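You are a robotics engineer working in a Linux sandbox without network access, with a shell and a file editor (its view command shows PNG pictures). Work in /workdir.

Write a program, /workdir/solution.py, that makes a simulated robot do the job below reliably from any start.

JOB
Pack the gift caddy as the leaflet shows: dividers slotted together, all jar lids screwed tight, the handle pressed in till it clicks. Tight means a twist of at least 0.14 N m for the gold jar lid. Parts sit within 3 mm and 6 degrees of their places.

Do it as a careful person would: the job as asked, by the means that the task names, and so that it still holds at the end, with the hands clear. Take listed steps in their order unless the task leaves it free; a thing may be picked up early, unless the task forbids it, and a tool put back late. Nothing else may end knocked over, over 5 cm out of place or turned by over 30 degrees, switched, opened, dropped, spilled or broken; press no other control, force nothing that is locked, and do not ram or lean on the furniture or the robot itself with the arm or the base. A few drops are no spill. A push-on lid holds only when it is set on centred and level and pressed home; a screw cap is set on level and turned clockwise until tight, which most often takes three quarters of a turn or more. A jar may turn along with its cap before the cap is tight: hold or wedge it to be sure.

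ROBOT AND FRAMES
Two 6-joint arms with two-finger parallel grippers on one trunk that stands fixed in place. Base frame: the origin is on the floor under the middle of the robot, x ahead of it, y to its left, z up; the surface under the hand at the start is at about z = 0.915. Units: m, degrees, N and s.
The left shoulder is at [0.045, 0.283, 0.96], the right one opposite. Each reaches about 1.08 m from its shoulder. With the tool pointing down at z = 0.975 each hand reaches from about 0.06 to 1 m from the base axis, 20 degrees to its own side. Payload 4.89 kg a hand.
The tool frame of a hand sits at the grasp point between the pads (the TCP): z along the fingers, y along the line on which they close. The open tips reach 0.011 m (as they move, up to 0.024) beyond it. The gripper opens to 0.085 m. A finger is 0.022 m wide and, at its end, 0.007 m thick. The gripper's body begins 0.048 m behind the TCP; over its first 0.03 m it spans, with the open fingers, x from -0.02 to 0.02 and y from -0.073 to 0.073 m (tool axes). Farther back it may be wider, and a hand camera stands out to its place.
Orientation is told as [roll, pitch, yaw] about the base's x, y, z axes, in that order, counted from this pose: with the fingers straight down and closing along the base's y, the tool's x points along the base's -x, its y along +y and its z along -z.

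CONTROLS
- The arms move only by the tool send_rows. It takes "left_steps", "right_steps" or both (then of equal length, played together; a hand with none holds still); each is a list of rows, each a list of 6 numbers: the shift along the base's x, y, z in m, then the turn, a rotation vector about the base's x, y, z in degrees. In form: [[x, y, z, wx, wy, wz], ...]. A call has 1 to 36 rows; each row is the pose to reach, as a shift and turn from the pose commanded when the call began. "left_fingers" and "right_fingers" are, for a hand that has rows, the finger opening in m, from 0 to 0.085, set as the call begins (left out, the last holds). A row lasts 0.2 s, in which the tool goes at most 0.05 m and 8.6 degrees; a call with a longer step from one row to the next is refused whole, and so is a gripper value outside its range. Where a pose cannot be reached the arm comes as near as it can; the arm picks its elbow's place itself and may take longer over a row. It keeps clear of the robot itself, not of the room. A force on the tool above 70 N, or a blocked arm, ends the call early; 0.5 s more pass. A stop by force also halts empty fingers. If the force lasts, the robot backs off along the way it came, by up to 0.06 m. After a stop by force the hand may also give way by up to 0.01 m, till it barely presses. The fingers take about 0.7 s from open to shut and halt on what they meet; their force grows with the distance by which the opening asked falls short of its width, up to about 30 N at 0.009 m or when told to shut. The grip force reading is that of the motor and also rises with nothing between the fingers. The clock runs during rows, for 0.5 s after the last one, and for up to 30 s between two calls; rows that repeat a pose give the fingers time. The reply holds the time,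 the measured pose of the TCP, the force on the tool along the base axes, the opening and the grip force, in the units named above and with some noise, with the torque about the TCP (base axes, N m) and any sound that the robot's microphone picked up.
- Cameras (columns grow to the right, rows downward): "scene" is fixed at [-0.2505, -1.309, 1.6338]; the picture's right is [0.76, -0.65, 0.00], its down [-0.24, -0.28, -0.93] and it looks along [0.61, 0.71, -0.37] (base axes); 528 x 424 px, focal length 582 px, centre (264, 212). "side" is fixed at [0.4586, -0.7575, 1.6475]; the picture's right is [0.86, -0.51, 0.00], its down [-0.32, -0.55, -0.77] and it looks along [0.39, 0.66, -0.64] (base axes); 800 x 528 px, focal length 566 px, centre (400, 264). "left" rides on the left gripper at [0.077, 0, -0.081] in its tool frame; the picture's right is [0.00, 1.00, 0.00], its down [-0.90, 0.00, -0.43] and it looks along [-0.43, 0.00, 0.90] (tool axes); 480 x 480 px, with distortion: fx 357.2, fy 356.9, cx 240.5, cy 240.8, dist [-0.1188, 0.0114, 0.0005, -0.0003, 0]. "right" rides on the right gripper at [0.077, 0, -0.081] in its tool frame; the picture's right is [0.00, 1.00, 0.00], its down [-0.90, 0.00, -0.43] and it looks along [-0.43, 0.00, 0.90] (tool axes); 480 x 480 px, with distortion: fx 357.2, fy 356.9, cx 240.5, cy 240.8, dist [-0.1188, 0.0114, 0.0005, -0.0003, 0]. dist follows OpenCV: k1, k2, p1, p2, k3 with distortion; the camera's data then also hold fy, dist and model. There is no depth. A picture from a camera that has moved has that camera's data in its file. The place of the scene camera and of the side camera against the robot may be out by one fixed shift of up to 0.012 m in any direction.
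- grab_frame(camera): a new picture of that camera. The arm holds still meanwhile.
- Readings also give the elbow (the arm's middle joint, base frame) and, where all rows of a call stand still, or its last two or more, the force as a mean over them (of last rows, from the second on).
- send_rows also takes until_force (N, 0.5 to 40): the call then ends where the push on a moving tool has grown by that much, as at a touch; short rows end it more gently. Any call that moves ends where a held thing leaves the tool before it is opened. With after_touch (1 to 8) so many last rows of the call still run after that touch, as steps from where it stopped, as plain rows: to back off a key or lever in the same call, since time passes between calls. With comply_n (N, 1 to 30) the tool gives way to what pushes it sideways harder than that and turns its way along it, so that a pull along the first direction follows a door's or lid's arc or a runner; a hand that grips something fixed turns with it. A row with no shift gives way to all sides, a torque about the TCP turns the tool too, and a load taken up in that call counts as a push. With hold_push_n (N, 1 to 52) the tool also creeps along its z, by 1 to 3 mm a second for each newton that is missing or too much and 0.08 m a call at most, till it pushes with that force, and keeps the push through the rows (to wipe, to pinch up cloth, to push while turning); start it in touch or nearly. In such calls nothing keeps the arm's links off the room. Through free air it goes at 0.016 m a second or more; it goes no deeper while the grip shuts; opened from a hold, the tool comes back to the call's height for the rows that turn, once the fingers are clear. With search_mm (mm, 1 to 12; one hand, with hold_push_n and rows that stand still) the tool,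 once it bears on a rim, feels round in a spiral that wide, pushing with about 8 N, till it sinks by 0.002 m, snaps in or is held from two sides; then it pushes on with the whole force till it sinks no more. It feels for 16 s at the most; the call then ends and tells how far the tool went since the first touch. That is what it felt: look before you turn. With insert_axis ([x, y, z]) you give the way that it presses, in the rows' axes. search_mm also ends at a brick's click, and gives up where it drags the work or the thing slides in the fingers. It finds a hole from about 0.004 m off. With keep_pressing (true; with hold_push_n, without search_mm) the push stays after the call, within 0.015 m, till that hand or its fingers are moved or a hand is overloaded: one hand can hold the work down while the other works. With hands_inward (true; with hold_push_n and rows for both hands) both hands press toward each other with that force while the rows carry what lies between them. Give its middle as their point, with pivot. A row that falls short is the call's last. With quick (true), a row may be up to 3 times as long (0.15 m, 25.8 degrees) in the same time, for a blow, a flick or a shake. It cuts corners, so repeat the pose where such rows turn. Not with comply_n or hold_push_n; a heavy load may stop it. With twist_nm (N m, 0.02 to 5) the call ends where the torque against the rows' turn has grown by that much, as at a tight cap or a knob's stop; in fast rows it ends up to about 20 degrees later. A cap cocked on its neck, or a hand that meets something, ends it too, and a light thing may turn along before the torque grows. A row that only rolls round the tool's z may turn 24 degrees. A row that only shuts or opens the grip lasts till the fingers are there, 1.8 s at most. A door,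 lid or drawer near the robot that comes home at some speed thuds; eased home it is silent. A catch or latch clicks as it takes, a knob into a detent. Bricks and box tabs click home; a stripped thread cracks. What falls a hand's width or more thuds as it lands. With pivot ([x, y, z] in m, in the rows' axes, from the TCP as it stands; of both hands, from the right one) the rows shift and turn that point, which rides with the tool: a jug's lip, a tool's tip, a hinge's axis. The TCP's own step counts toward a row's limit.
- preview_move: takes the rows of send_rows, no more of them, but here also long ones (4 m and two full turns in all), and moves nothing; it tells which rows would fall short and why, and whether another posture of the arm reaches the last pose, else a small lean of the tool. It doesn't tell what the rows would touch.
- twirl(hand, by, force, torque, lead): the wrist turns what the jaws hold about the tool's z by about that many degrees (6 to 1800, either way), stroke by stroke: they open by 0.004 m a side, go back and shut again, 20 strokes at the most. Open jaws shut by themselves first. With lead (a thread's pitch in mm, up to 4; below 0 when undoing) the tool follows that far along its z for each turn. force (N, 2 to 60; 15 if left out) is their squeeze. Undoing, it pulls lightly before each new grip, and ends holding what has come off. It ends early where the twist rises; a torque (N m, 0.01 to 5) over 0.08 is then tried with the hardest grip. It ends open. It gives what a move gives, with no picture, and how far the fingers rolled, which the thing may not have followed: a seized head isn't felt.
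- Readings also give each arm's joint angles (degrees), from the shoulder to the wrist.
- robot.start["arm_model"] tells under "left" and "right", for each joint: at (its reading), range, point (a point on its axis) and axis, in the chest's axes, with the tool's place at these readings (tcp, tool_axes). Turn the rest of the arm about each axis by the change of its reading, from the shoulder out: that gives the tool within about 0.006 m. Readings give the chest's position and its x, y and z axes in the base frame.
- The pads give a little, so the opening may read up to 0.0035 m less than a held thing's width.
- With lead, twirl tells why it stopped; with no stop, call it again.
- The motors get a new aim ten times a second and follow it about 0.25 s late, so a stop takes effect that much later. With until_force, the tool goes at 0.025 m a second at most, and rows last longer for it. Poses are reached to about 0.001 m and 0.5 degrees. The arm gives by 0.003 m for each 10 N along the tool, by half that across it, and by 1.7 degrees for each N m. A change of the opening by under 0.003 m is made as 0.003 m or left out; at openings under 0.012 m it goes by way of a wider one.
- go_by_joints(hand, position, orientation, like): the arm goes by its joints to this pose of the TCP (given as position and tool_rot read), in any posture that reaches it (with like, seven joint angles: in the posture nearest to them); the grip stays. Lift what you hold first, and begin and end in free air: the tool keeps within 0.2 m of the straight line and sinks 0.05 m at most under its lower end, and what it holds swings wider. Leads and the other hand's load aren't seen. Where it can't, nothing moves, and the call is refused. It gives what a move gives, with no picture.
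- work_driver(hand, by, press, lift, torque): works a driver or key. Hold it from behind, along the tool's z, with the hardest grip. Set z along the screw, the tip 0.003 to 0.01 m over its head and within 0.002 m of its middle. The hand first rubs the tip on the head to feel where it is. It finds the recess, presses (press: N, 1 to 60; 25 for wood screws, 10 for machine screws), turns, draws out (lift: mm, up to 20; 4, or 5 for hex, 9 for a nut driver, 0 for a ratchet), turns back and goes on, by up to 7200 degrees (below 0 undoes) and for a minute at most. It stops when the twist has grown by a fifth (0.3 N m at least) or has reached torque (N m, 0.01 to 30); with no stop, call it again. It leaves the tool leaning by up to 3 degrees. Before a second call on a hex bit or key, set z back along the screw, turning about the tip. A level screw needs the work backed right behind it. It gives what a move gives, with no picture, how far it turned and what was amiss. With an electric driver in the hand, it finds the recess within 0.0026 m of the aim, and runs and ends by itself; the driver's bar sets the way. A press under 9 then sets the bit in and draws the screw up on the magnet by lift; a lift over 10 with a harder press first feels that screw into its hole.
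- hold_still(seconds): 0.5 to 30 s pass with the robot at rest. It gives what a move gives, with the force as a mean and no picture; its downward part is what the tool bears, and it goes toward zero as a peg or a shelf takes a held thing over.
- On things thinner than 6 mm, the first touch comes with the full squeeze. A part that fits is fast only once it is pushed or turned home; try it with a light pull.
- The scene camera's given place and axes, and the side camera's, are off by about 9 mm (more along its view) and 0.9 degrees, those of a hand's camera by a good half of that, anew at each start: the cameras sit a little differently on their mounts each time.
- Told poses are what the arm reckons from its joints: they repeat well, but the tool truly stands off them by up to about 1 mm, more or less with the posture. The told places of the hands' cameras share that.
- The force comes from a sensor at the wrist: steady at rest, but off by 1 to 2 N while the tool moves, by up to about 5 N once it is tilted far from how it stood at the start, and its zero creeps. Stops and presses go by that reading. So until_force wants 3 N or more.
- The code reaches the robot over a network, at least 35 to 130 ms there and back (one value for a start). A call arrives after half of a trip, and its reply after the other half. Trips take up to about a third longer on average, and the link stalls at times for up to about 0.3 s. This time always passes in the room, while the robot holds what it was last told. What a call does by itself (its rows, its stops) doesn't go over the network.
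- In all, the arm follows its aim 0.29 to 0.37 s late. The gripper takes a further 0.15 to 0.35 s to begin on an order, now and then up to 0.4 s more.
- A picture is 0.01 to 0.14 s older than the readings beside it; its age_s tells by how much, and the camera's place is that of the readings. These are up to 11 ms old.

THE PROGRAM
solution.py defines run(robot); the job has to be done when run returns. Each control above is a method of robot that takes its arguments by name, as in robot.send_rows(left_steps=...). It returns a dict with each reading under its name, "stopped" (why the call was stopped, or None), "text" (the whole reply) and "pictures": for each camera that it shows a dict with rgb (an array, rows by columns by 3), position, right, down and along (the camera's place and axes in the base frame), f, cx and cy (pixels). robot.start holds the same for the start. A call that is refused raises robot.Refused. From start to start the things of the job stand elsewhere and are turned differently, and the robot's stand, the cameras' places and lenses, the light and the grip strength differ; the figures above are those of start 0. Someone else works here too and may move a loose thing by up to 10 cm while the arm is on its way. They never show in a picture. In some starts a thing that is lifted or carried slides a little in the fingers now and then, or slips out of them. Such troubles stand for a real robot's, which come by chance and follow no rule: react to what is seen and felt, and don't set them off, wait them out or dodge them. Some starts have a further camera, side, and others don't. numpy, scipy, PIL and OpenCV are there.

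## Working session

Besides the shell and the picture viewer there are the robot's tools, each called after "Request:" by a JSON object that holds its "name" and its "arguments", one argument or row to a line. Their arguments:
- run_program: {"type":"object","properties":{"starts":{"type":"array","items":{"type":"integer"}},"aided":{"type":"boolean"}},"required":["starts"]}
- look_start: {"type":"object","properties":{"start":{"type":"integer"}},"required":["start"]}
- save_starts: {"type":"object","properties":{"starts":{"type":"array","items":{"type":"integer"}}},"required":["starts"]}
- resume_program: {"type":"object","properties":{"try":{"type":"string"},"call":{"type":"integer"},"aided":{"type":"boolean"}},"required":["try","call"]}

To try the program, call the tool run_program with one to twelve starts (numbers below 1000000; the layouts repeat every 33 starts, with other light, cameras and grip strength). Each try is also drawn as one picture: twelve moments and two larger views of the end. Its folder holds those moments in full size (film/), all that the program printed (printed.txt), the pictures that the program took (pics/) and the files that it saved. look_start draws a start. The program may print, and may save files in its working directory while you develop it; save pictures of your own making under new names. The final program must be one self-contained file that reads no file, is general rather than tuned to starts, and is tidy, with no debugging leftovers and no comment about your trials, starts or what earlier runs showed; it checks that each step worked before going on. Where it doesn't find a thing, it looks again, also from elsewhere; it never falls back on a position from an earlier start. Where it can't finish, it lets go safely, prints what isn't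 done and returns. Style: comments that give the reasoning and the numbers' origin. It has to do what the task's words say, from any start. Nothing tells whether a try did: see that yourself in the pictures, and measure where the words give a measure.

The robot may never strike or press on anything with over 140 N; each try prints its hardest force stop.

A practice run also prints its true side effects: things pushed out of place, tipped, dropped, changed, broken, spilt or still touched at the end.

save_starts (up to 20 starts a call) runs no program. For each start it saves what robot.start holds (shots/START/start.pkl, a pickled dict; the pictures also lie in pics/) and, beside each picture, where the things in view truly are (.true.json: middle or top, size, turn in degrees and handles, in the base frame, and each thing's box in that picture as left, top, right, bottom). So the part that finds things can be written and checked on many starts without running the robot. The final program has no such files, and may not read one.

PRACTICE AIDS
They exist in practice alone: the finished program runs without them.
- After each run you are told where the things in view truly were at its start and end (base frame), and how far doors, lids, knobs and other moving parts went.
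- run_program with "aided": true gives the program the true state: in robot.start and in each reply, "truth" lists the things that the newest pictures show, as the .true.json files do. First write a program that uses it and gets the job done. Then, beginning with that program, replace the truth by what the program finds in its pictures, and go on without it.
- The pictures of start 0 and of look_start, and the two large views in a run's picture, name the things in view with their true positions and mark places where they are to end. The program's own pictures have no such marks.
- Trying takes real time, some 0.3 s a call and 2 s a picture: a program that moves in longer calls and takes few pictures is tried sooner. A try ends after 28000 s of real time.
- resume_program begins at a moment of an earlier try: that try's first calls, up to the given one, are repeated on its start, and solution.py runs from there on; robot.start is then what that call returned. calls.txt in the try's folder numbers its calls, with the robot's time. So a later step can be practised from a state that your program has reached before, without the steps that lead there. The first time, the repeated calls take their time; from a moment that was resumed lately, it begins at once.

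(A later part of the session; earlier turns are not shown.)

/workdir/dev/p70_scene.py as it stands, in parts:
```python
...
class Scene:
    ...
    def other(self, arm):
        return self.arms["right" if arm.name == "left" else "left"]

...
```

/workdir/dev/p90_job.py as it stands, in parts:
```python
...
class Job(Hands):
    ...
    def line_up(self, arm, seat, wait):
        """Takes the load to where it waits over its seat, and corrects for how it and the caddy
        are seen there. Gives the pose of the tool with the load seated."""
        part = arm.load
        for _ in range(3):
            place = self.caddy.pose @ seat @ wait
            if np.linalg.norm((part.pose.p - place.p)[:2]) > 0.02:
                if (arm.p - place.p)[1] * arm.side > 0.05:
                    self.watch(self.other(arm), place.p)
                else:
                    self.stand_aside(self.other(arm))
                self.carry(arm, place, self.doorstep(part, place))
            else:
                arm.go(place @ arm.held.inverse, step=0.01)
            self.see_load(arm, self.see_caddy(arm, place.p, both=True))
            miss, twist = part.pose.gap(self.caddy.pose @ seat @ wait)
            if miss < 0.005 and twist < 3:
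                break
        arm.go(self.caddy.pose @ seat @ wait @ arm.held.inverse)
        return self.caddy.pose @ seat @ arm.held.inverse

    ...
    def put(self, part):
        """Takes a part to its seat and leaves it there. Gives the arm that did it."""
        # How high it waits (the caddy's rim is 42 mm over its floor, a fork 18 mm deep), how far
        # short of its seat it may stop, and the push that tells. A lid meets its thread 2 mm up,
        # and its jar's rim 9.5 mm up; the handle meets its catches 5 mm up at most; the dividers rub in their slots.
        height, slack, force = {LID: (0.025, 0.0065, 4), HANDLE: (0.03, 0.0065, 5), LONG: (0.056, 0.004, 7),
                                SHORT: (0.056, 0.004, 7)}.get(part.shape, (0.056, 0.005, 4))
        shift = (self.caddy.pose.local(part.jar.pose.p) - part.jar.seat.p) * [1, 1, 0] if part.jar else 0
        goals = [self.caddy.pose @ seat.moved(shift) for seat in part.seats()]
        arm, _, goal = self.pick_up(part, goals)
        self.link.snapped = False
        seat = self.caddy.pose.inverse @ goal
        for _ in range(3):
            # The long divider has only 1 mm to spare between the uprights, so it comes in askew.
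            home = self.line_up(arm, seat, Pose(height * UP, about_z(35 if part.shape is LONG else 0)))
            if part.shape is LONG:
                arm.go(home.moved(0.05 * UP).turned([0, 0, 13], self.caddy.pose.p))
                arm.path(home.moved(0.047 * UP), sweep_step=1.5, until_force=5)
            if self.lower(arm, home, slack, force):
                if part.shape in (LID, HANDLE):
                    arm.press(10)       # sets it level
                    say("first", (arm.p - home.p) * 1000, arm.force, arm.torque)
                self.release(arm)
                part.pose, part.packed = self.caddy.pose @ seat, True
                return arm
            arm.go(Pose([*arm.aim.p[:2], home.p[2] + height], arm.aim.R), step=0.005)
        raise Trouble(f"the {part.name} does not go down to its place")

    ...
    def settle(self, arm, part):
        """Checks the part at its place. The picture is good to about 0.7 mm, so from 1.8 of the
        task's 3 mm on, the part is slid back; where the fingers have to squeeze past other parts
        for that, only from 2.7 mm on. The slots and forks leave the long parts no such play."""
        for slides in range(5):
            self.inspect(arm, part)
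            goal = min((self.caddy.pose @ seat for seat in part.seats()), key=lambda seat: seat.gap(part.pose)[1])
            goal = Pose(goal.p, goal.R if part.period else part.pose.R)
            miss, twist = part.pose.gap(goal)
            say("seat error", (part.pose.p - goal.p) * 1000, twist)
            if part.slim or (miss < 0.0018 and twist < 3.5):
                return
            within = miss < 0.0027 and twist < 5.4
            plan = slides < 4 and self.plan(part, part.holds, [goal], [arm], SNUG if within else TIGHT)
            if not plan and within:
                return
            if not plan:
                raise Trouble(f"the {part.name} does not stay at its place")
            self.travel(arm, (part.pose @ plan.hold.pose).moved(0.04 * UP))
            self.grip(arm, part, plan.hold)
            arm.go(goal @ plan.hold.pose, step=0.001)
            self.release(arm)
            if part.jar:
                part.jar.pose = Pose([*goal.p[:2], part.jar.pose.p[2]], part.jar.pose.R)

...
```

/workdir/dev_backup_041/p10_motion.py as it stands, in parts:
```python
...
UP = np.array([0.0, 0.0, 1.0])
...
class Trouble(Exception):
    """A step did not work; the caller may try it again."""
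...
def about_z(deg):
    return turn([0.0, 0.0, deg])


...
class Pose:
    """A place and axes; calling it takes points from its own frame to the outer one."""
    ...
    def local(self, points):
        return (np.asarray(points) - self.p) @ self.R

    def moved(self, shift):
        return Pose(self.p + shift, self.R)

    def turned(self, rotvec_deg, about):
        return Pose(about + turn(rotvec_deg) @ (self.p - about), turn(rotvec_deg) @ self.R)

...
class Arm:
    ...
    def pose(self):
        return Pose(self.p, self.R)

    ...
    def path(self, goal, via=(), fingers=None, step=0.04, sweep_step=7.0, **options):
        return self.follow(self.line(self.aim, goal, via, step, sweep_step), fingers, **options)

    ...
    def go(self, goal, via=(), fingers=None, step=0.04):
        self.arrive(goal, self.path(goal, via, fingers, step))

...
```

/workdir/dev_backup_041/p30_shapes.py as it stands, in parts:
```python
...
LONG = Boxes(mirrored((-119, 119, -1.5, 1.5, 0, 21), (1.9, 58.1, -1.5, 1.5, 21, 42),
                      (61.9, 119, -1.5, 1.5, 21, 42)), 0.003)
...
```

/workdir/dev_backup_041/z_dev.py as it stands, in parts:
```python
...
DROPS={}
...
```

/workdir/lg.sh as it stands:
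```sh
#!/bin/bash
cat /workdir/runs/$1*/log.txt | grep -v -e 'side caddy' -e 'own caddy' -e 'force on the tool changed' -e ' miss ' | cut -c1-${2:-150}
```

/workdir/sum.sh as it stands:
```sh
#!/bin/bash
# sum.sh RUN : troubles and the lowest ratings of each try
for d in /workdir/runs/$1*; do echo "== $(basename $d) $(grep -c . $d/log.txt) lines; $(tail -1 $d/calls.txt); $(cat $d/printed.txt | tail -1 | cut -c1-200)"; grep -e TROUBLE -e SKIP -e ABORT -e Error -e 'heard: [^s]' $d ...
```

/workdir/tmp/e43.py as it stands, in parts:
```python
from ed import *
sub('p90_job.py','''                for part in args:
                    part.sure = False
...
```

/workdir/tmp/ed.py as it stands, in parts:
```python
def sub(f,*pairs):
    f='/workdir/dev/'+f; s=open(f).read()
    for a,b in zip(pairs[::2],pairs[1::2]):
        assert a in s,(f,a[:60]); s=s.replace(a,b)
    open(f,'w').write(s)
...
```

View /workdir/tmp/a.png

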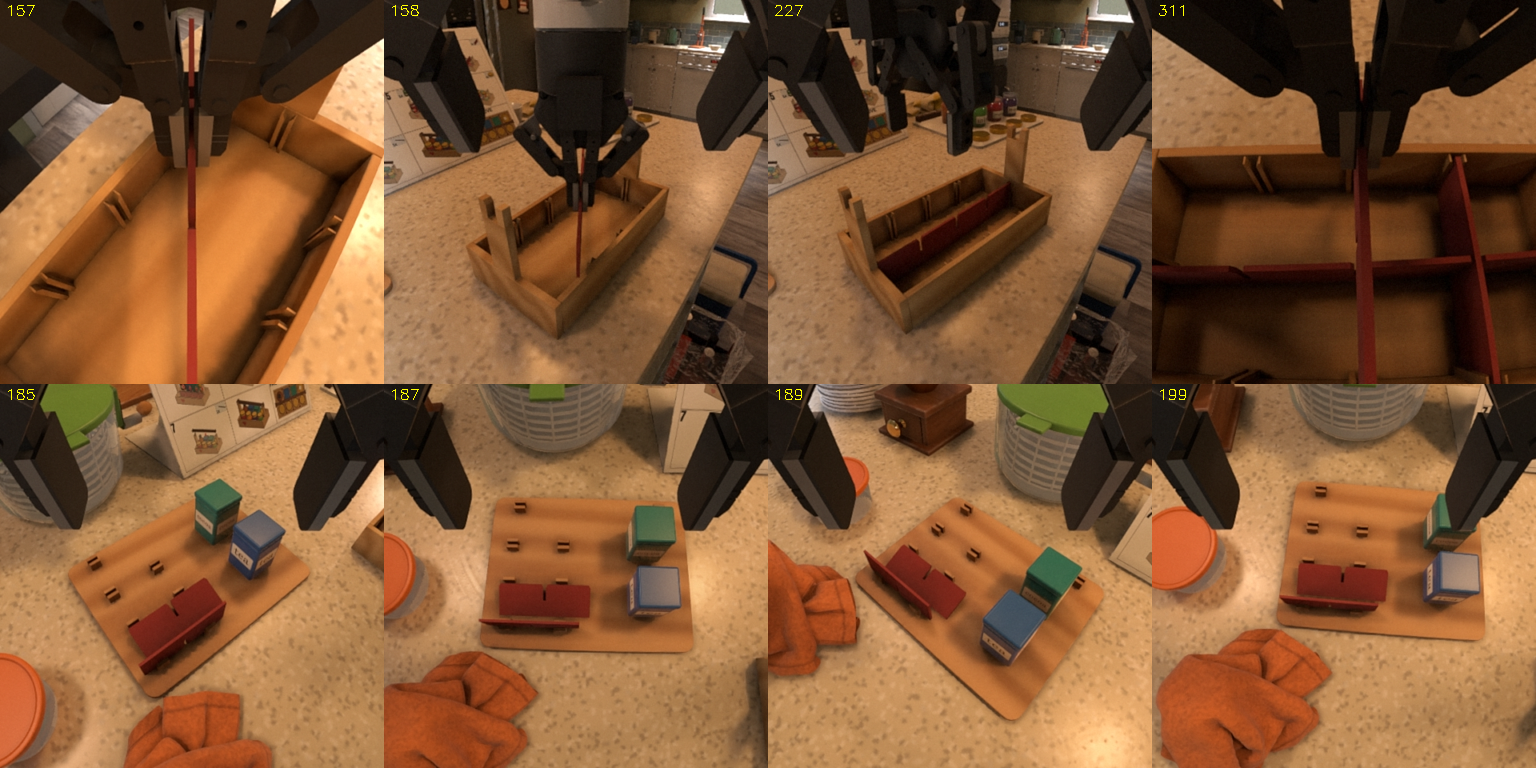

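```bash
cd /workdir; grep -h -A1 "packed long divider" runs/04[06]*/log.txt runs/038*/log.txt | grep "seat error" | python -c "
import sys,re,numpy as np
a=np.array([[float(x) for x in re.findall(r'-?\d+\.\d*(?:e-?\d+)?',l.split('error')[1])] for l in sys.stdin])
print(len(a)); print(np.sort(np.abs(a[:,0]))[-8:],np.sort(np.abs(a[:,1]))[-5:],np.sort(a[:,3])[-5:])"
python - <<'E'
import sys; sys.path.insert(0,'tmp')
from ed import *
sub('p90_job.py','''            # The long divider has only 1 mm to spare between the uprights, so it comes in askew.
            home = self.line_up(arm, seat, Pose(height * UP, about_z(35 if part.shape is LONG else 0)))
            if part.shape is LONG:
                arm.go(home.moved(0.05 * UP).turned([0, 0, 13], self.caddy.pose.p))
''','''            # The long divider has only 1 mm to spare between the uprights, so it comes in askew,
            # the way round that shows its face to the other hand's camera.
            home = self.line_up(arm, seat, Pose(height * UP, about_z(35 * arm.side * (part.shape is LONG))))
            if part.shape is LONG:
                arm.go(home.moved(0.05 * UP).turned([0, 0, 13 * arm.side], self.caddy.pose.p))
''','''            else:
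                arm.go(place @ arm.held.inverse, step=0.01)
            self.see_load''','''            else:
                if part.pose.p[2] < place.p[2] - 0.01:      # it comes out of the caddy before it turns
                    arm.go(arm.aim.moved((place.p - part.pose.p) * UP), step=0.01)
                arm.go(place @ arm.held.inverse, step=0.01)
            self.see_load''','''            if part.slim or (miss < 0.0018 and twist < 3.5):
''','''            bare = not any(other.packed for other in self.parts if other is not part)
            if part.shape is LONG and bare and abs(goal.local(part.pose.p)[1]) > 0.0027:
                part.packed = False
                raise Trouble(f"an end of the {part.name} stands beside its slot")
            if part.slim or (miss < 0.0018 and twist < 3.5):
''')
E
grep -n "it may have fallen right onto its seat" -A3 dev/p70_scene.py; grep -n "def taken" -A8 dev/p70_scene.py | head -3
cat > dev/x17.py <<'E'
MAXT=45; MAXP=5
_begin=Job.begin
def _begin2(self):
    _begin(self)
    rng=np.random.default_rng(int(abs(self.caddy.pose.p[0])*1e7))
    for p in self.parts[:1]+self.parts[4:]: DROPS[p.name]=[float(rng.uniform(0.15,0.97))]
    DROPS['long divider']=[0.62]
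Job.begin=_begin2
Job.end=lambda s: print([p.name+':'+str(p.fault)[:50] for p in s.parts if not p.done])
E
./build.sh 99 "" dev/x17.py
```

```text
46
[0.7353 0.7463 0.7598 0.7792 0.8028 0.8618 0.9367 4.2094] [2.6418 2.7986 3.1272 3.413  3.7862] [0.1745 0.1918 0.192  0.212  1.9662]
240:        if part.handled:        # it may have fallen right onto its seat; the caddy's is where it stood
241-            spread = 0.002, 0.002, 0.003, *[np.degrees(0.002 / part.shape.radius)] * 3
242-            poses.append(self.rate_widely(part, self.caddy.pose @ part.seat, views, spread, tries=8)[0])
243-        plain = any(self.grounded(part, pose, views)[1] > 0.75 for pose in poses if spot is not None)
145:    def taken(self, part, pose):
146-        """Whether the part would cut into another known one there, as a look-alike does."""
147-        inner = pose(0.3 * part.shape.middle + 0.7 * part.shape.faces[::5])
```

Request:
{"name": "run_program", "arguments": {
  "starts": [1010,1011,1012,1013,1014,1015],
  "aided": true
}}

```text
start 1010: the program ran to its end; ended at 2638 s after 1138 calls; force stops 0; side effects: none; picture: runs/047_start1010/film.png
truly, at the start (base frame, m): pine gift caddy middle [0.825, 0.19, 0.983], turned -90.0 degrees; long card divider middle [0.872, 0.53, 0.945], turned -92.0 degrees; short card divider middle [0.814, 0.602, 0.945], turned -92.0 degrees; short card divider middle [0.759, 0.603, 0.945], turned -92.0 degrees; short card divider middle [0.704, 0.605, 0.945], turned -92.0 degrees; strawberry jam jar middle [0.821, -0.306, 0.957], turned -92.0 degrees; apricot jam jar middle [0.827, -0.166, 0.957], turned -92.0 degrees; blueberry jam jar middle [0.82, -0.411, 0.957], turned 118.0 degrees; mint jelly jar middle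 [0.824, -0.236, 0.957], turned -92.0 degrees; maple syrup bottle middle [0.902, -0.204, 0.97], turned -92.0 degrees; blue tea tin middle [0.738, 0.459, 0.962], turned -92.0 degrees; teal cocoa tin middle [0.814, 0.457, 0.962], turned -92.0 degrees; honey bottle middle [0.896, -0.344, 0.97], turned -92.0 degrees; gold jar lid middle [0.755, -0.163, 0.93], turned -92.0 degrees; gold jar lid middle [0.752, -0.233, 0.93], turned -92.0 degrees; gold jar lid middle [0.749, -0.303, 0.93], turned -92.0 degrees
truly, at the end (base frame, m): pine gift caddy middle [0.586, 0.029, 0.983], turned 90.0 degrees; long card divider middle [0.587, 0.029, 0.944], turned 90.0 degrees; short card divider middle [0.587, 0.088, 0.944], turned -180.0 degrees; short card divider middle [0.587, 0.029, 0.944], turned 180.0 degrees; short card divider middle [0.587, -0.031, 0.944], turned 180.0 degrees; strawberry jam jar middle [0.617, -0.061, 0.956], turned -53.0 degrees; apricot jam jar middle [0.617, -0.001, 0.956], turned -81.0 degrees; blueberry jam jar middle [0.886, -0.453, 0.176], turned 91.0 degrees; mint jelly jar middle [0.618, 0.119, 0.956], turned -168.0 degrees; maple syrup bottle middle [0.556, -0.061, 0.969], turned -151.0 degrees; blue tea tin middle [0.557, -0.001, 0.961], turned 91.0 degrees; teal cocoa tin middle [0.556, 0.058, 0.961], turned 180.0 degrees; honey bottle middle [0.556, 0.119, 0.969], turned -55.0 degrees; gold jar lid middle [0.617, -0.061, 0.986], turned -173.0 degrees; gold jar lid middle [0.752, -0.233, 0.93], turned -92.0 degrees; gold jar lid middle [0.617, -0.001, 0.986], turned 107.0 degrees
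['blueberry jar:None', 'lid 3:the blueberry jar is not at its place']

start 1011: the program ran to its end; ended at 3227 s after 1302 calls; force stops 0; side effects: none; picture: runs/047_start1011/film.png
truly, at the start (base frame, m): pine gift caddy middle [0.776, 0.077, 0.983], turned 35.0 degrees; long card divider middle [0.907, 0.476, 0.945], turned -95.0 degrees; short card divider middle [0.853, 0.551, 0.945], turned -95.0 degrees; short card divider middle [0.798, 0.555, 0.945], turned -95.0 degrees; short card divider middle [0.743, 0.56, 0.945], turned -95.0 degrees; strawberry jam jar middle [0.826, -0.337, 0.957], turned -93.0 degrees; apricot jam jar middle [0.833, -0.197, 0.957], turned -93.0 degrees; blueberry jam jar middle [0.823, -0.407, 0.957], turned -93.0 degrees; mint jelly jar middle [0.83, -0.267, 0.957], turned -93.0 degrees; maple syrup bottle middle [0.907, -0.236, 0.97], turned -93.0 degrees; blue tea tin middle [0.769, 0.412, 0.962], turned -95.0 degrees; teal cocoa tin middle [0.845, 0.406, 0.962], turned -95.0 degrees; honey bottle middle [0.9, -0.376, 0.97], turned -93.0 degrees; gold jar lid middle [0.761, -0.194, 0.93], turned -93.0 degrees; gold jar lid middle [0.758, -0.264, 0.93], turned -93.0 degrees; gold jar lid middle [0.754, -0.333, 0.93], turned -93.0 degrees
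truly, at the end (base frame, m): pine gift caddy middle [0.587, 0.03, 0.983], turned 90.0 degrees; long card divider middle [0.587, 0.03, 0.944], turned -90.0 degrees; short card divider middle [0.587, 0.09, 0.944], turned 180.0 degrees; short card divider middle [0.587, 0.03, 0.944], turned 180.0 degrees; short card divider middle [0.586, -0.03, 0.944], turned 180.0 degrees; strawberry jam jar middle [0.618, -0.061, 0.956], turned -56.0 degrees; apricot jam jar middle [0.616, 0.001, 0.956], turned -65.0 degrees; blueberry jam jar middle [0.618, 0.059, 0.956], turned -173.0 degrees; mint jelly jar middle [0.618, 0.12, 0.956], turned 63.0 degrees; maple syrup bottle middle [0.556, -0.059, 0.969], turned -143.0 degrees; blue tea tin middle [0.557, 0.001, 0.961], turned 90.0 degrees; teal cocoa tin middle [0.557, 0.06, 0.961], turned -180.0 degrees; honey bottle middle [0.556, 0.121, 0.969], turned -44.0 degrees; gold jar lid middle [0.618, 0.059, 0.986], turned -96.0 degrees; gold jar lid middle [0.618, -0.061, 0.986], turned 64.0 degrees; gold jar lid middle [0.616, 0.001, 0.986], turned -176.0 degrees
['handle:None']

start 1012: the program ran to its end; ended at 3248 s after 1381 calls; force stops 0; side effects: none; picture: runs/047_start1012/film.png
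truly, at the start (base frame, m): pine gift caddy middle [0.726, 0.125, 0.983], turned -154.0 degrees; long card divider middle [0.894, 0.471, 0.945], turned -91.0 degrees; short card divider middle [0.835, 0.542, 0.945], turned -91.0 degrees; short card divider middle [0.78, 0.542, 0.945], turned -91.0 degrees; short card divider middle [0.725, 0.543, 0.945], turned -91.0 degrees; strawberry jam jar middle [0.848, -0.32, 0.957], turned -88.0 degrees; apricot jam jar middle [0.844, -0.18, 0.957], turned -88.0 degrees; blueberry jam jar middle [0.851, -0.39, 0.957], turned -88.0 degrees; mint jelly jar middle [0.846, -0.25, 0.957], turned -88.0 degrees; maple syrup bottle middle [0.921, -0.213, 0.97], turned -88.0 degrees; blue tea tin middle [0.761, 0.398, 0.962], turned -91.0 degrees; teal cocoa tin middle [0.837, 0.396, 0.962], turned -91.0 degrees; honey bottle middle [0.925, -0.353, 0.97], turned -88.0 degrees; gold jar lid middle [0.772, -0.183, 0.93], turned -88.0 degrees; gold jar lid middle [0.774, -0.253, 0.93], turned -88.0 degrees; gold jar lid middle [0.776, -0.323, 0.93], turned -88.0 degrees
truly, at the end (base frame, m): pine gift caddy middle [0.586, 0.03, 0.983], turned 90.0 degrees; long card divider middle [0.586, 0.03, 0.944], turned 90.0 degrees; short card divider middle [0.586, 0.09, 0.944], turned 180.0 degrees; short card divider middle [0.587, -0.03, 0.944], turned -180.0 degrees; short card divider middle [0.587, 0.03, 0.944], turned 180.0 degrees; strawberry jam jar middle [0.617, -0.061, 0.956], turned -39.0 degrees; apricot jam jar middle [0.616, 0.001, 0.956], turned -134.0 degrees; blueberry jam jar middle [0.617, 0.059, 0.956], turned 15.0 degrees; mint jelly jar middle [0.616, 0.121, 0.956], turned -170.0 degrees; maple syrup bottle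 middle [0.556, -0.06, 0.969], turned -132.0 degrees; blue tea tin middle [0.556, -0.002, 0.961], turned -90.0 degrees; teal cocoa tin middle [0.556, 0.06, 0.961], turned -90.0 degrees; honey bottle middle [0.555, 0.12, 0.969], turned -44.0 degrees; gold jar lid middle [0.616, 0.001, 0.986], turned 45.0 degrees; gold jar lid middle [0.617, 0.059, 0.986], turned 68.0 degrees; gold jar lid middle [0.616, 0.121, 0.986], turned 45.0 degrees
[]

start 1013: the program ran to its end; ended at 2807 s after 1218 calls; force stops 0; side effects: none; picture: runs/047_start1013/film.png
truly, at the start (base frame, m): pine gift caddy middle [0.741, 0.144, 0.983], turned 92.0 degrees; long card divider middle [0.869, 0.512, 0.945], turned -96.0 degrees; short card divider middle [0.816, 0.588, 0.945], turned -96.0 degrees; short card divider middle [0.761, 0.593, 0.945], turned -96.0 degrees; short card divider middle [0.706, 0.599, 0.945], turned -96.0 degrees; strawberry jam jar middle [0.834, -0.316, 0.957], turned -91.0 degrees; apricot jam jar middle [0.837, -0.176, 0.957], turned -91.0 degrees; blueberry jam jar middle [0.853, -0.401, 0.957], turned 25.0 degrees; mint jelly jar middle [0.836, -0.246, 0.957], turned -91.0 degrees; maple syrup bottle middle [0.912, -0.213, 0.97], turned -91.0 degrees; blue tea tin middle [0.73, 0.451, 0.962], turned -96.0 degrees; teal cocoa tin middle [0.806, 0.443, 0.962], turned -96.0 degrees; honey bottle middle [0.922, -0.377, 0.97], turned -88.0 degrees; gold jar lid middle [0.765, -0.175, 0.93], turned -91.0 degrees; gold jar lid middle [0.764, -0.245, 0.93], turned -91.0 degrees; gold jar lid middle [0.686, -0.287, 0.921], turned 89.0 degrees
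truly, at the end (base frame, m): pine gift caddy middle [0.587, 0.029, 0.983], turned 90.0 degrees; long card divider middle [0.588, 0.029, 0.944], turned 90.0 degrees; short card divider middle [0.588, 0.089, 0.944], turned -180.0 degrees; short card divider middle [0.588, -0.031, 0.944], turned 180.0 degrees; short card divider middle [0.588, 0.029, 0.944], turned 180.0 degrees; strawberry jam jar middle [0.617, -0.063, 0.956], turned -93.0 degrees; apricot jam jar middle [0.617, -0.001, 0.956], turned -150.0 degrees; blueberry jam jar middle [0.619, 0.06, 0.956], turned 58.0 degrees; mint jelly jar middle [0.619, 0.119, 0.956], turned 153.0 degrees; maple syrup bottle middle [0.557, -0.061, 0.969], turned 128.0 degrees; blue tea tin middle [0.557, 0.0, 0.961], turned -90.0 degrees; teal cocoa tin middle [0.558, 0.059, 0.961], turned -90.0 degrees; honey bottle middle [0.557, 0.121, 0.969], turned -3.0 degrees; gold jar lid middle [0.619, 0.119, 0.986], turned 92.0 degrees; gold jar lid middle [0.619, 0.06, 0.986], turned 70.0 degrees; gold jar lid middle [0.617, -0.001, 0.986], turned -109.0 degrees
[]

start 1014: the program ran to its end; ended at 3407 s after 1409 calls; force stops 0; side effects: none; picture: runs/047_start1014/film.png
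truly, at the start (base frame, m): pine gift caddy middle [0.768, 0.18, 0.983], turned -169.0 degrees; long card divider middle [0.87, 0.559, 0.945], turned -92.0 degrees; short card divider middle [0.812, 0.631, 0.945], turned -92.0 degrees; short card divider middle [0.757, 0.632, 0.945], turned -92.0 degrees; short card divider middle [0.702, 0.634, 0.945], turned -92.0 degrees; strawberry jam jar middle [0.844, -0.264, 0.957], turned -91.0 degrees; apricot jam jar middle [0.846, -0.124, 0.957], turned -91.0 degrees; blueberry jam jar middle [0.843, -0.334, 0.957], turned -91.0 degrees; mint jelly jar middle [0.845, -0.194, 0.957], turned -91.0 degrees; maple syrup bottle middle [0.921, -0.16, 0.97], turned -91.0 degrees; blue tea tin middle [0.735, 0.488, 0.962], turned -92.0 degrees; teal cocoa tin middle [0.811, 0.485, 0.962], turned -92.0 degrees; honey bottle middle [0.908, -0.361, 0.97], turned 112.0 degrees; gold jar lid middle [0.774, -0.123, 0.93], turned -91.0 degrees; gold jar lid middle [0.773, -0.193, 0.93], turned -91.0 degrees; gold jar lid middle [0.772, -0.263, 0.93], turned -91.0 degrees
truly, at the end (base frame, m): pine gift caddy middle [0.584, 0.031, 0.983], turned 90.0 degrees; long card divider middle [0.584, 0.031, 0.944], turned 90.0 degrees; short card divider middle [0.583, 0.091, 0.944], turned -180.0 degrees; short card divider middle [0.584, 0.03, 0.944], turned -180.0 degrees; short card divider middle [0.584, -0.029, 0.944], turned -180.0 degrees; strawberry jam jar middle [0.615, -0.059, 0.956], turned -20.0 degrees; apricot jam jar middle [0.613, 0.001, 0.956], turned -148.0 degrees; blueberry jam jar middle [0.613, 0.06, 0.956], turned -50.0 degrees; mint jelly jar middle [0.614, 0.121, 0.956], turned 124.0 degrees; maple syrup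 bottle middle [0.554, -0.06, 0.969], turned -84.0 degrees; blue tea tin middle [0.554, 0.001, 0.961], turned -180.0 degrees; teal cocoa tin middle [0.554, 0.061, 0.961], turned -89.0 degrees; honey bottle middle [0.554, 0.122, 0.969], turned 128.0 degrees; gold jar lid middle [0.615, -0.059, 0.986], turned -19.0 degrees; gold jar lid middle [0.613, 0.06, 0.986], turned -46.0 degrees; gold jar lid middle [0.613, 0.001, 0.986], turned 68.0 degrees
['handle:None']

start 1015: the program ran to its end; ended at 3197 s after 1367 calls; force stops 0; side effects: none; picture: runs/047_start1015/film.png
truly, at the start (base frame, m): pine gift caddy middle [0.729, 0.102, 0.983], turned -130.0 degrees; long card divider middle [0.915, 0.485, 0.945], turned -91.0 degrees; short card divider middle [0.857, 0.556, 0.945], turned -91.0 degrees; short card divider middle [0.802, 0.557, 0.945], turned -91.0 degrees; short card divider middle [0.747, 0.558, 0.945], turned -91.0 degrees; strawberry jam jar middle [0.841, -0.369, 0.957], turned -92.0 degrees; apricot jam jar middle [0.845, -0.23, 0.957], turned -92.0 degrees; blueberry jam jar middle [0.839, -0.439, 0.957], turned -92.0 degrees; mint jelly jar middle [0.843, -0.299, 0.957], turned -92.0 degrees; maple syrup bottle middle [0.92, -0.266, 0.97], turned -92.0 degrees; blue tea tin middle [0.782, 0.413, 0.962], turned -91.0 degrees; teal cocoa tin middle [0.858, 0.411, 0.962], turned -91.0 degrees; honey bottle middle [0.927, -0.448, 0.97], turned -80.0 degrees; gold jar lid middle [0.773, -0.228, 0.93], turned -92.0 degrees; gold jar lid middle [0.771, -0.298, 0.93], turned -92.0 degrees; gold jar lid middle [0.769, -0.368, 0.93], turned -92.0 degrees
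truly, at the end (base frame, m): pine gift caddy middle [0.585, 0.031, 0.983], turned 90.0 degrees; long card divider middle [0.585, 0.031, 0.944], turned -90.0 degrees; short card divider middle [0.584, -0.029, 0.944], turned 180.0 degrees; short card divider middle [0.585, 0.091, 0.944], turned 180.0 degrees; short card divider middle [0.584, 0.031, 0.944], turned 180.0 degrees; strawberry jam jar middle [0.616, -0.058, 0.956], turned -58.0 degrees; apricot jam jar middle [0.614, 0.001, 0.956], turned -26.0 degrees; blueberry jam jar middle [0.615, 0.061, 0.956], turned -12.0 degrees; mint jelly jar middle [0.617, 0.12, 0.956], turned 138.0 degrees; maple syrup bottle middle [0.554, -0.059, 0.969], turned -98.0 degrees; blue tea tin middle [0.555, 0.001, 0.961], turned -90.0 degrees; teal cocoa tin middle [0.557, 0.061, 0.961], turned -88.0 degrees; honey bottle middle [0.554, 0.122, 0.969], turned -36.0 degrees; gold jar lid middle [0.614, 0.001, 0.986], turned 32.0 degrees; gold jar lid middle [0.615, 0.061, 0.986], turned 138.0 degrees; gold jar lid middle [0.617, 0.12, 0.986], turned 73.0 degrees
[]
```

```bash
cd /workdir; ./sum.sh 047 | grep -v "(test)" | sed "s/TROUBLE Trouble(//;s/ t [0-9.]*$//" | cut -c1-150; grep -c "(test)" runs/047*/log.txt
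```

```text
== 047_start1010 545 lines; 1138 2638.3 s grab_frame; ['blueberry jar:None', 'lid 3:the blueberry jar is not at its place']
#485   SOUND heard: thud
#526 'the blueberry jar is not to be found')
#564 'the blueberry jar is not to be found')
#602 'the blueberry jar is not to be found')
#640 'the blueberry jar is not to be found')
#678 'the blueberry jar is not to be found')
SKIP ('TROUBLE', "Trouble('the blueberry jar is not to be found')", 't', 1588.0)
== 047_start1011 649 lines; 1302 3227.1 s grab_frame; ['handle:None']
#67 'the way to the long divider is blocked')
#87 'the way to the long divider is blocked')
#253 'the cocoa tin could not be gripped')
#276 'the cocoa tin could not be gripped')
#701 'the lid 1 is not where it was')
#925 'the lid 3 is not where it was')
#1204 'the handle is not to be found')
#1242 'there is no room to take the handle')
#1256 'there is no room to take the handle')
#1275 'the way to the handle is blocked')
#1289 'there is no room to take the handle')
SKIP ('TROUBLE', "Trouble('there is no room to take the handle')", 't', 3227.0)
== 047_start1012 707 lines; 1381 3248.4 s grab_frame; []
#97 'the long divider slipped out of the hand')
#193 'the short divider 3 slipped out of the hand')
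#217 'the short divider 3 slipped out of the hand')
#266 'the cocoa tin slipped out of the hand')
#558 'the way to the apricot jar is blocked')
#582 'the way to the apricot jar is blocked')
#806 'the lid 1 slipped out of the hand')
#831   SOUND heard: thud
#831 'the lid 1 slipped out of the hand')
#1198 'the lid 4 does not go down to its place')
== 047_start1013 648 lines; 1218 2806.8 s grab_frame; []
#185 'the way to the cocoa tin is blocked')
#430   SOUND heard: thud
#972 'the lid 3 does not go down to its place')
== 047_start1014 706 lines; 1409 3407.4 s grab_frame; ['handle:None']
#510 'the blueberry jar could not be gripped')
#759 'the lid 1 does not go down to its place')
#964 'the lid 3 is not where it was')
#1097 'the lid 3 does not go down to its place')
#1317 'the handle is not where it was')
#1338 'the way to the handle is blocked')
#1359 'the way to the handle is blocked')
#1380 'the way to the handle is blocked')
#1395 'there is no room to take the handle')
SKIP ('TROUBLE', "Trouble('there is no room to take the handle')", 't', 3407.2)
== 047_start1015 703 lines; 1367 3197.0 s grab_frame; []
#69 'the way to the long divider is blocked')
#89 'the way to the long divider is blocked')
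#137 'the long divider slipped out of the hand')
#339 'the way to the tea tin is blocked')
#384   SOUND heard: thud
#629 'the blueberry jar slipped out of the hand')
#649 'the blueberry jar is not where it was')
#695 'the way to the blueberry jar is blocked')
#1106 'the lid 3 does not go down to its place')
runs/047_start1010/log.txt:13
runs/047_start1011/log.txt:14
runs/047_start1012/log.txt:13
runs/047_start1013/log.txt:14
runs/047_start1014/log.txt:13
runs/047_start1015/log.txt:14
```

```bash
cd /workdir; for s in 1011 1014; do ./lg.sh 047_start$s 140 | sed -n '/the handle was dropped/,$p' | grep -v -e caddy -e rivals | head -24; done; ./lg.sh 047_start1010 140 | grep -B4 -A1 "blueberry jar was dropped"; ls runs/047_start1011/v1[12][0-9][0-9].pkl | tail -42 | sed 's/.*v//;s/.pkl//' | tr '\n' ' '; echo; ls runs/047_start1014/v1[23][0-9][0-9].pkl | tail -40| sed 's/.*v//;s/.pkl//' | tr '\n' ' '
```

```text
#1166 TROUBLE Trouble('the handle was dropped (test) at 35/39') t 2881.7000
#1179  handle r=0.12 [0.5109 0.0029 0.915 ] 89.8 t0.0 
#1204  handle r=0.33 [0.6544 0.0324 0.9343] 90.4 t90.0 
#1204 TROUBLE Trouble('the handle is not to be found') t 2956.3000
#1217  handle r=0.18 [0.5115 0.0252 0.9329] 89.8 t0.2 
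#1242  handle r=0.43 [0.6662 0.0299 0.915 ] 90.4 t0.0 
#1242 TROUBLE Trouble('there is no room to take the handle') t 3041.4000
#1256  handle r=0.68 [0.6619 0.0301 0.9179] 90.4 t18.6 
#1256 TROUBLE Trouble('there is no room to take the handle') t 3083.0000
#1269  handle r=0.62 [0.6618 0.0296 0.9141] 90.2 t20.3 
#1269 plan handle 34.9600 right [90. -0. 15.  0.] [90. -0. -5.  0.] 0
#1273 hover handle r=0.41 [0.6633 0.033  0.9158] 91.2 t20.5 
#1275 TROUBLE Trouble('the way to the handle is blocked') t 3155.2000
#1289  handle r=0.61 [0.6619 0.0297 0.914 ] -89.8 t20.5 
#1289 TROUBLE Trouble('there is no room to take the handle') t 3184.4000
#1302  handle r=0.67 [0.6609 0.0301 0.9191] -89.8 t24.4 
SKIP ('TROUBLE', "Trouble('there is no room to take the handle')", 't', 3227.0)
#1302 ==== step 29 t 3227.0000 cpu 450
#476 plan blueberry jar 0.0100 right [-10.   0.  -0.   0.] [40. -0.  0.  0.] 0
#478 hover blueberry jar r=0.35 [ 0.8198 -0.4116  0.924 ] -0.0 t0.0 err [-0.2 -0.6 -3.5] -118.0 tilt 0
#482 grip blueberry jar 0.0395 t 1166.8000
#485   SOUND heard: thud
#486 TROUBLE Trouble('the blueberry jar was dropped (test) at 6/44') t 1173.5000
#494 rivals [(0.67, 0, 712), (0.67, 0, 712)]
1204 1206 1208 1210 1213 1215 1217 1219 1221 1223 1225 1227 1229 1232 1234 1236 1238 1240 1242 1245 1247 1249 1252 1254 1256 1258 1260 1262 1265 1267 1269 1273 1279 1281 1283 1285 1287 1289 1292 1294 1296 1298 
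1251 1281 1284 1286 1288 1300 1303 1306 1308 1310 1314 1316 1321 1323 1325 1328 1330 1332 1335 1342 1344 1346 1349 1351 1353 1356 1363 1365 1367 1370 1372 1374 1377 1384 1386 1388 1391 1393 1395 1398 
```

```bash
cd /workdir; ./lg.sh 047_start1014 140 | tail -42 | grep -v -e caddy -e rivals | cut -c1-110; python tmp/vm.py 047_start1011 0.8 4 1252 1254 1256 1273 && cp tmp/a.png tmp/b.png; python tmp/vm.py 047_start1014 0.8 4 1328 1330 1332 1356;  python -c "
import cv2,numpy as np
cv2.imwrite('tmp/a.png',np.vstack([cv2.imread('tmp/b.png'),cv2.imread('tmp/a.png')]))"; grep -n -A3 "^HANDLE\|^CADDY" dev/p30_shapes.py
```

```text
#1308 packed lid 2 r=0.91 [0.6137 0.0003 0.9797] -169.7 t0.0 err [ 0.7 -0.7 -0. ] 122.3 tilt 0
#1308 seat error [-0.7253 -0.5181  0.    ] 0.0000
#1308 ==== step 27 t 3154.6000 cpu 269
#1310 packed lid 3 r=0.94 [0.6139 0.0602 0.9795] 69.9 t0.0 err [ 0.9  0.2 -0.2] 115.9 tilt 0
#1310 seat error [-0.2731 -0.6842  0.    ] 0.0000
#1310 ==== step 28 t 3156.2000 cpu 269
#1310 plan handle 6.4500 right [-80.   3. -15.   0.] [90.  0. 15. -0.] 0
#1314 poor handle r=0.01 [ 0.995  -0.2626  0.924 ] 103.9 t0.1 
#1317 hover handle r=0.02 [ 0.9956 -0.2632  0.924 ] 103.9 t0.1 
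#1317 TROUBLE Trouble('the handle is not where it was') t 3169.7000
#1332  handle r=0.66 [ 1.0157 -0.2648  0.915 ] -91.9 t0.0 
#1332 plan handle 9.5200 right [ 88.  -1. -20.   0.] [ 90.   0. -20.   0.] 0
#1335 hover handle r=0.56 [ 1.0139 -0.2683  0.9153] -91.1 t0.0 
#1338 TROUBLE Trouble('the way to the handle is blocked') t 3223.0000
#1353  handle r=0.58 [ 1.0157 -0.2647  0.915 ] 88.0 t0.0 
#1353 plan handle 21.5000 right [ 88.  -1. -20.   0.] [ 90.   0. -20.   0.] 0
#1356 hover handle r=0.43 [ 1.0138 -0.2682  0.9153] 89.0 t0.0 
#1359 TROUBLE Trouble('the way to the handle is blocked') t 3277.9000
#1374  handle r=0.57 [ 1.0158 -0.2646  0.915 ] 87.9 t0.0 
#1374 plan handle 33.4800 right [ 88.  -1. -20.   0.] [ 90.   0. -20.   0.] 0
#1377 hover handle r=0.43 [ 1.014  -0.2646  0.915 ] 88.9 t0.0 
#1380 TROUBLE Trouble('the way to the handle is blocked') t 3333.3000
#1395  handle r=0.58 [ 1.0159 -0.2648  0.915 ] 88.0 t0.0 
#1395 TROUBLE Trouble('there is no room to take the handle') t 3366.7000
#1409  handle r=0.57 [ 1.0158 -0.2649  0.915 ] 87.9 t0.0 
SKIP ('TROUBLE', "Trouble('there is no room to take the handle')", 't', 3407.2)
#1409 ==== step 29 t 3407.2000 cpu 331
143:CADDY = Boxes(mirrored((-128.6, 128.6, -66.8, 66.8, 0, 8),            # floor
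144-                       (-128.6, 128.6, 60.2, 66.8, 8, 50.3),          # long walls
145-                       (120.15, 128.6, -60.2, 60.2, 8, 50.3),         # end walls
146-                       (120.15, 128.6, -16, 16, 50.3, 117.2),         # uprights
--
151:HANDLE = Boxes(mirrored((-130.2, 130.2, -5.8, 5.8, 0.5, 14), (130.2, 134, -10.3, 10.3, 0, 15)), 0.003)
152-TIN = Boxes([(-22, 22, -22, 22, 0, 63.3), (-23, 23, -23, 23, 63.3, 74.5)], 0.003)
153-# A jar's clear neck (39.5 mm across, up to 66 mm) hardly shows; the jam inside it does.
154-JAR = Turned([(21.4, 0), (23.4, 3), (23.4, 47.7), (19.75, 53.4), (17.3, 53.5), (17.3, 59)], (3, 5))
```

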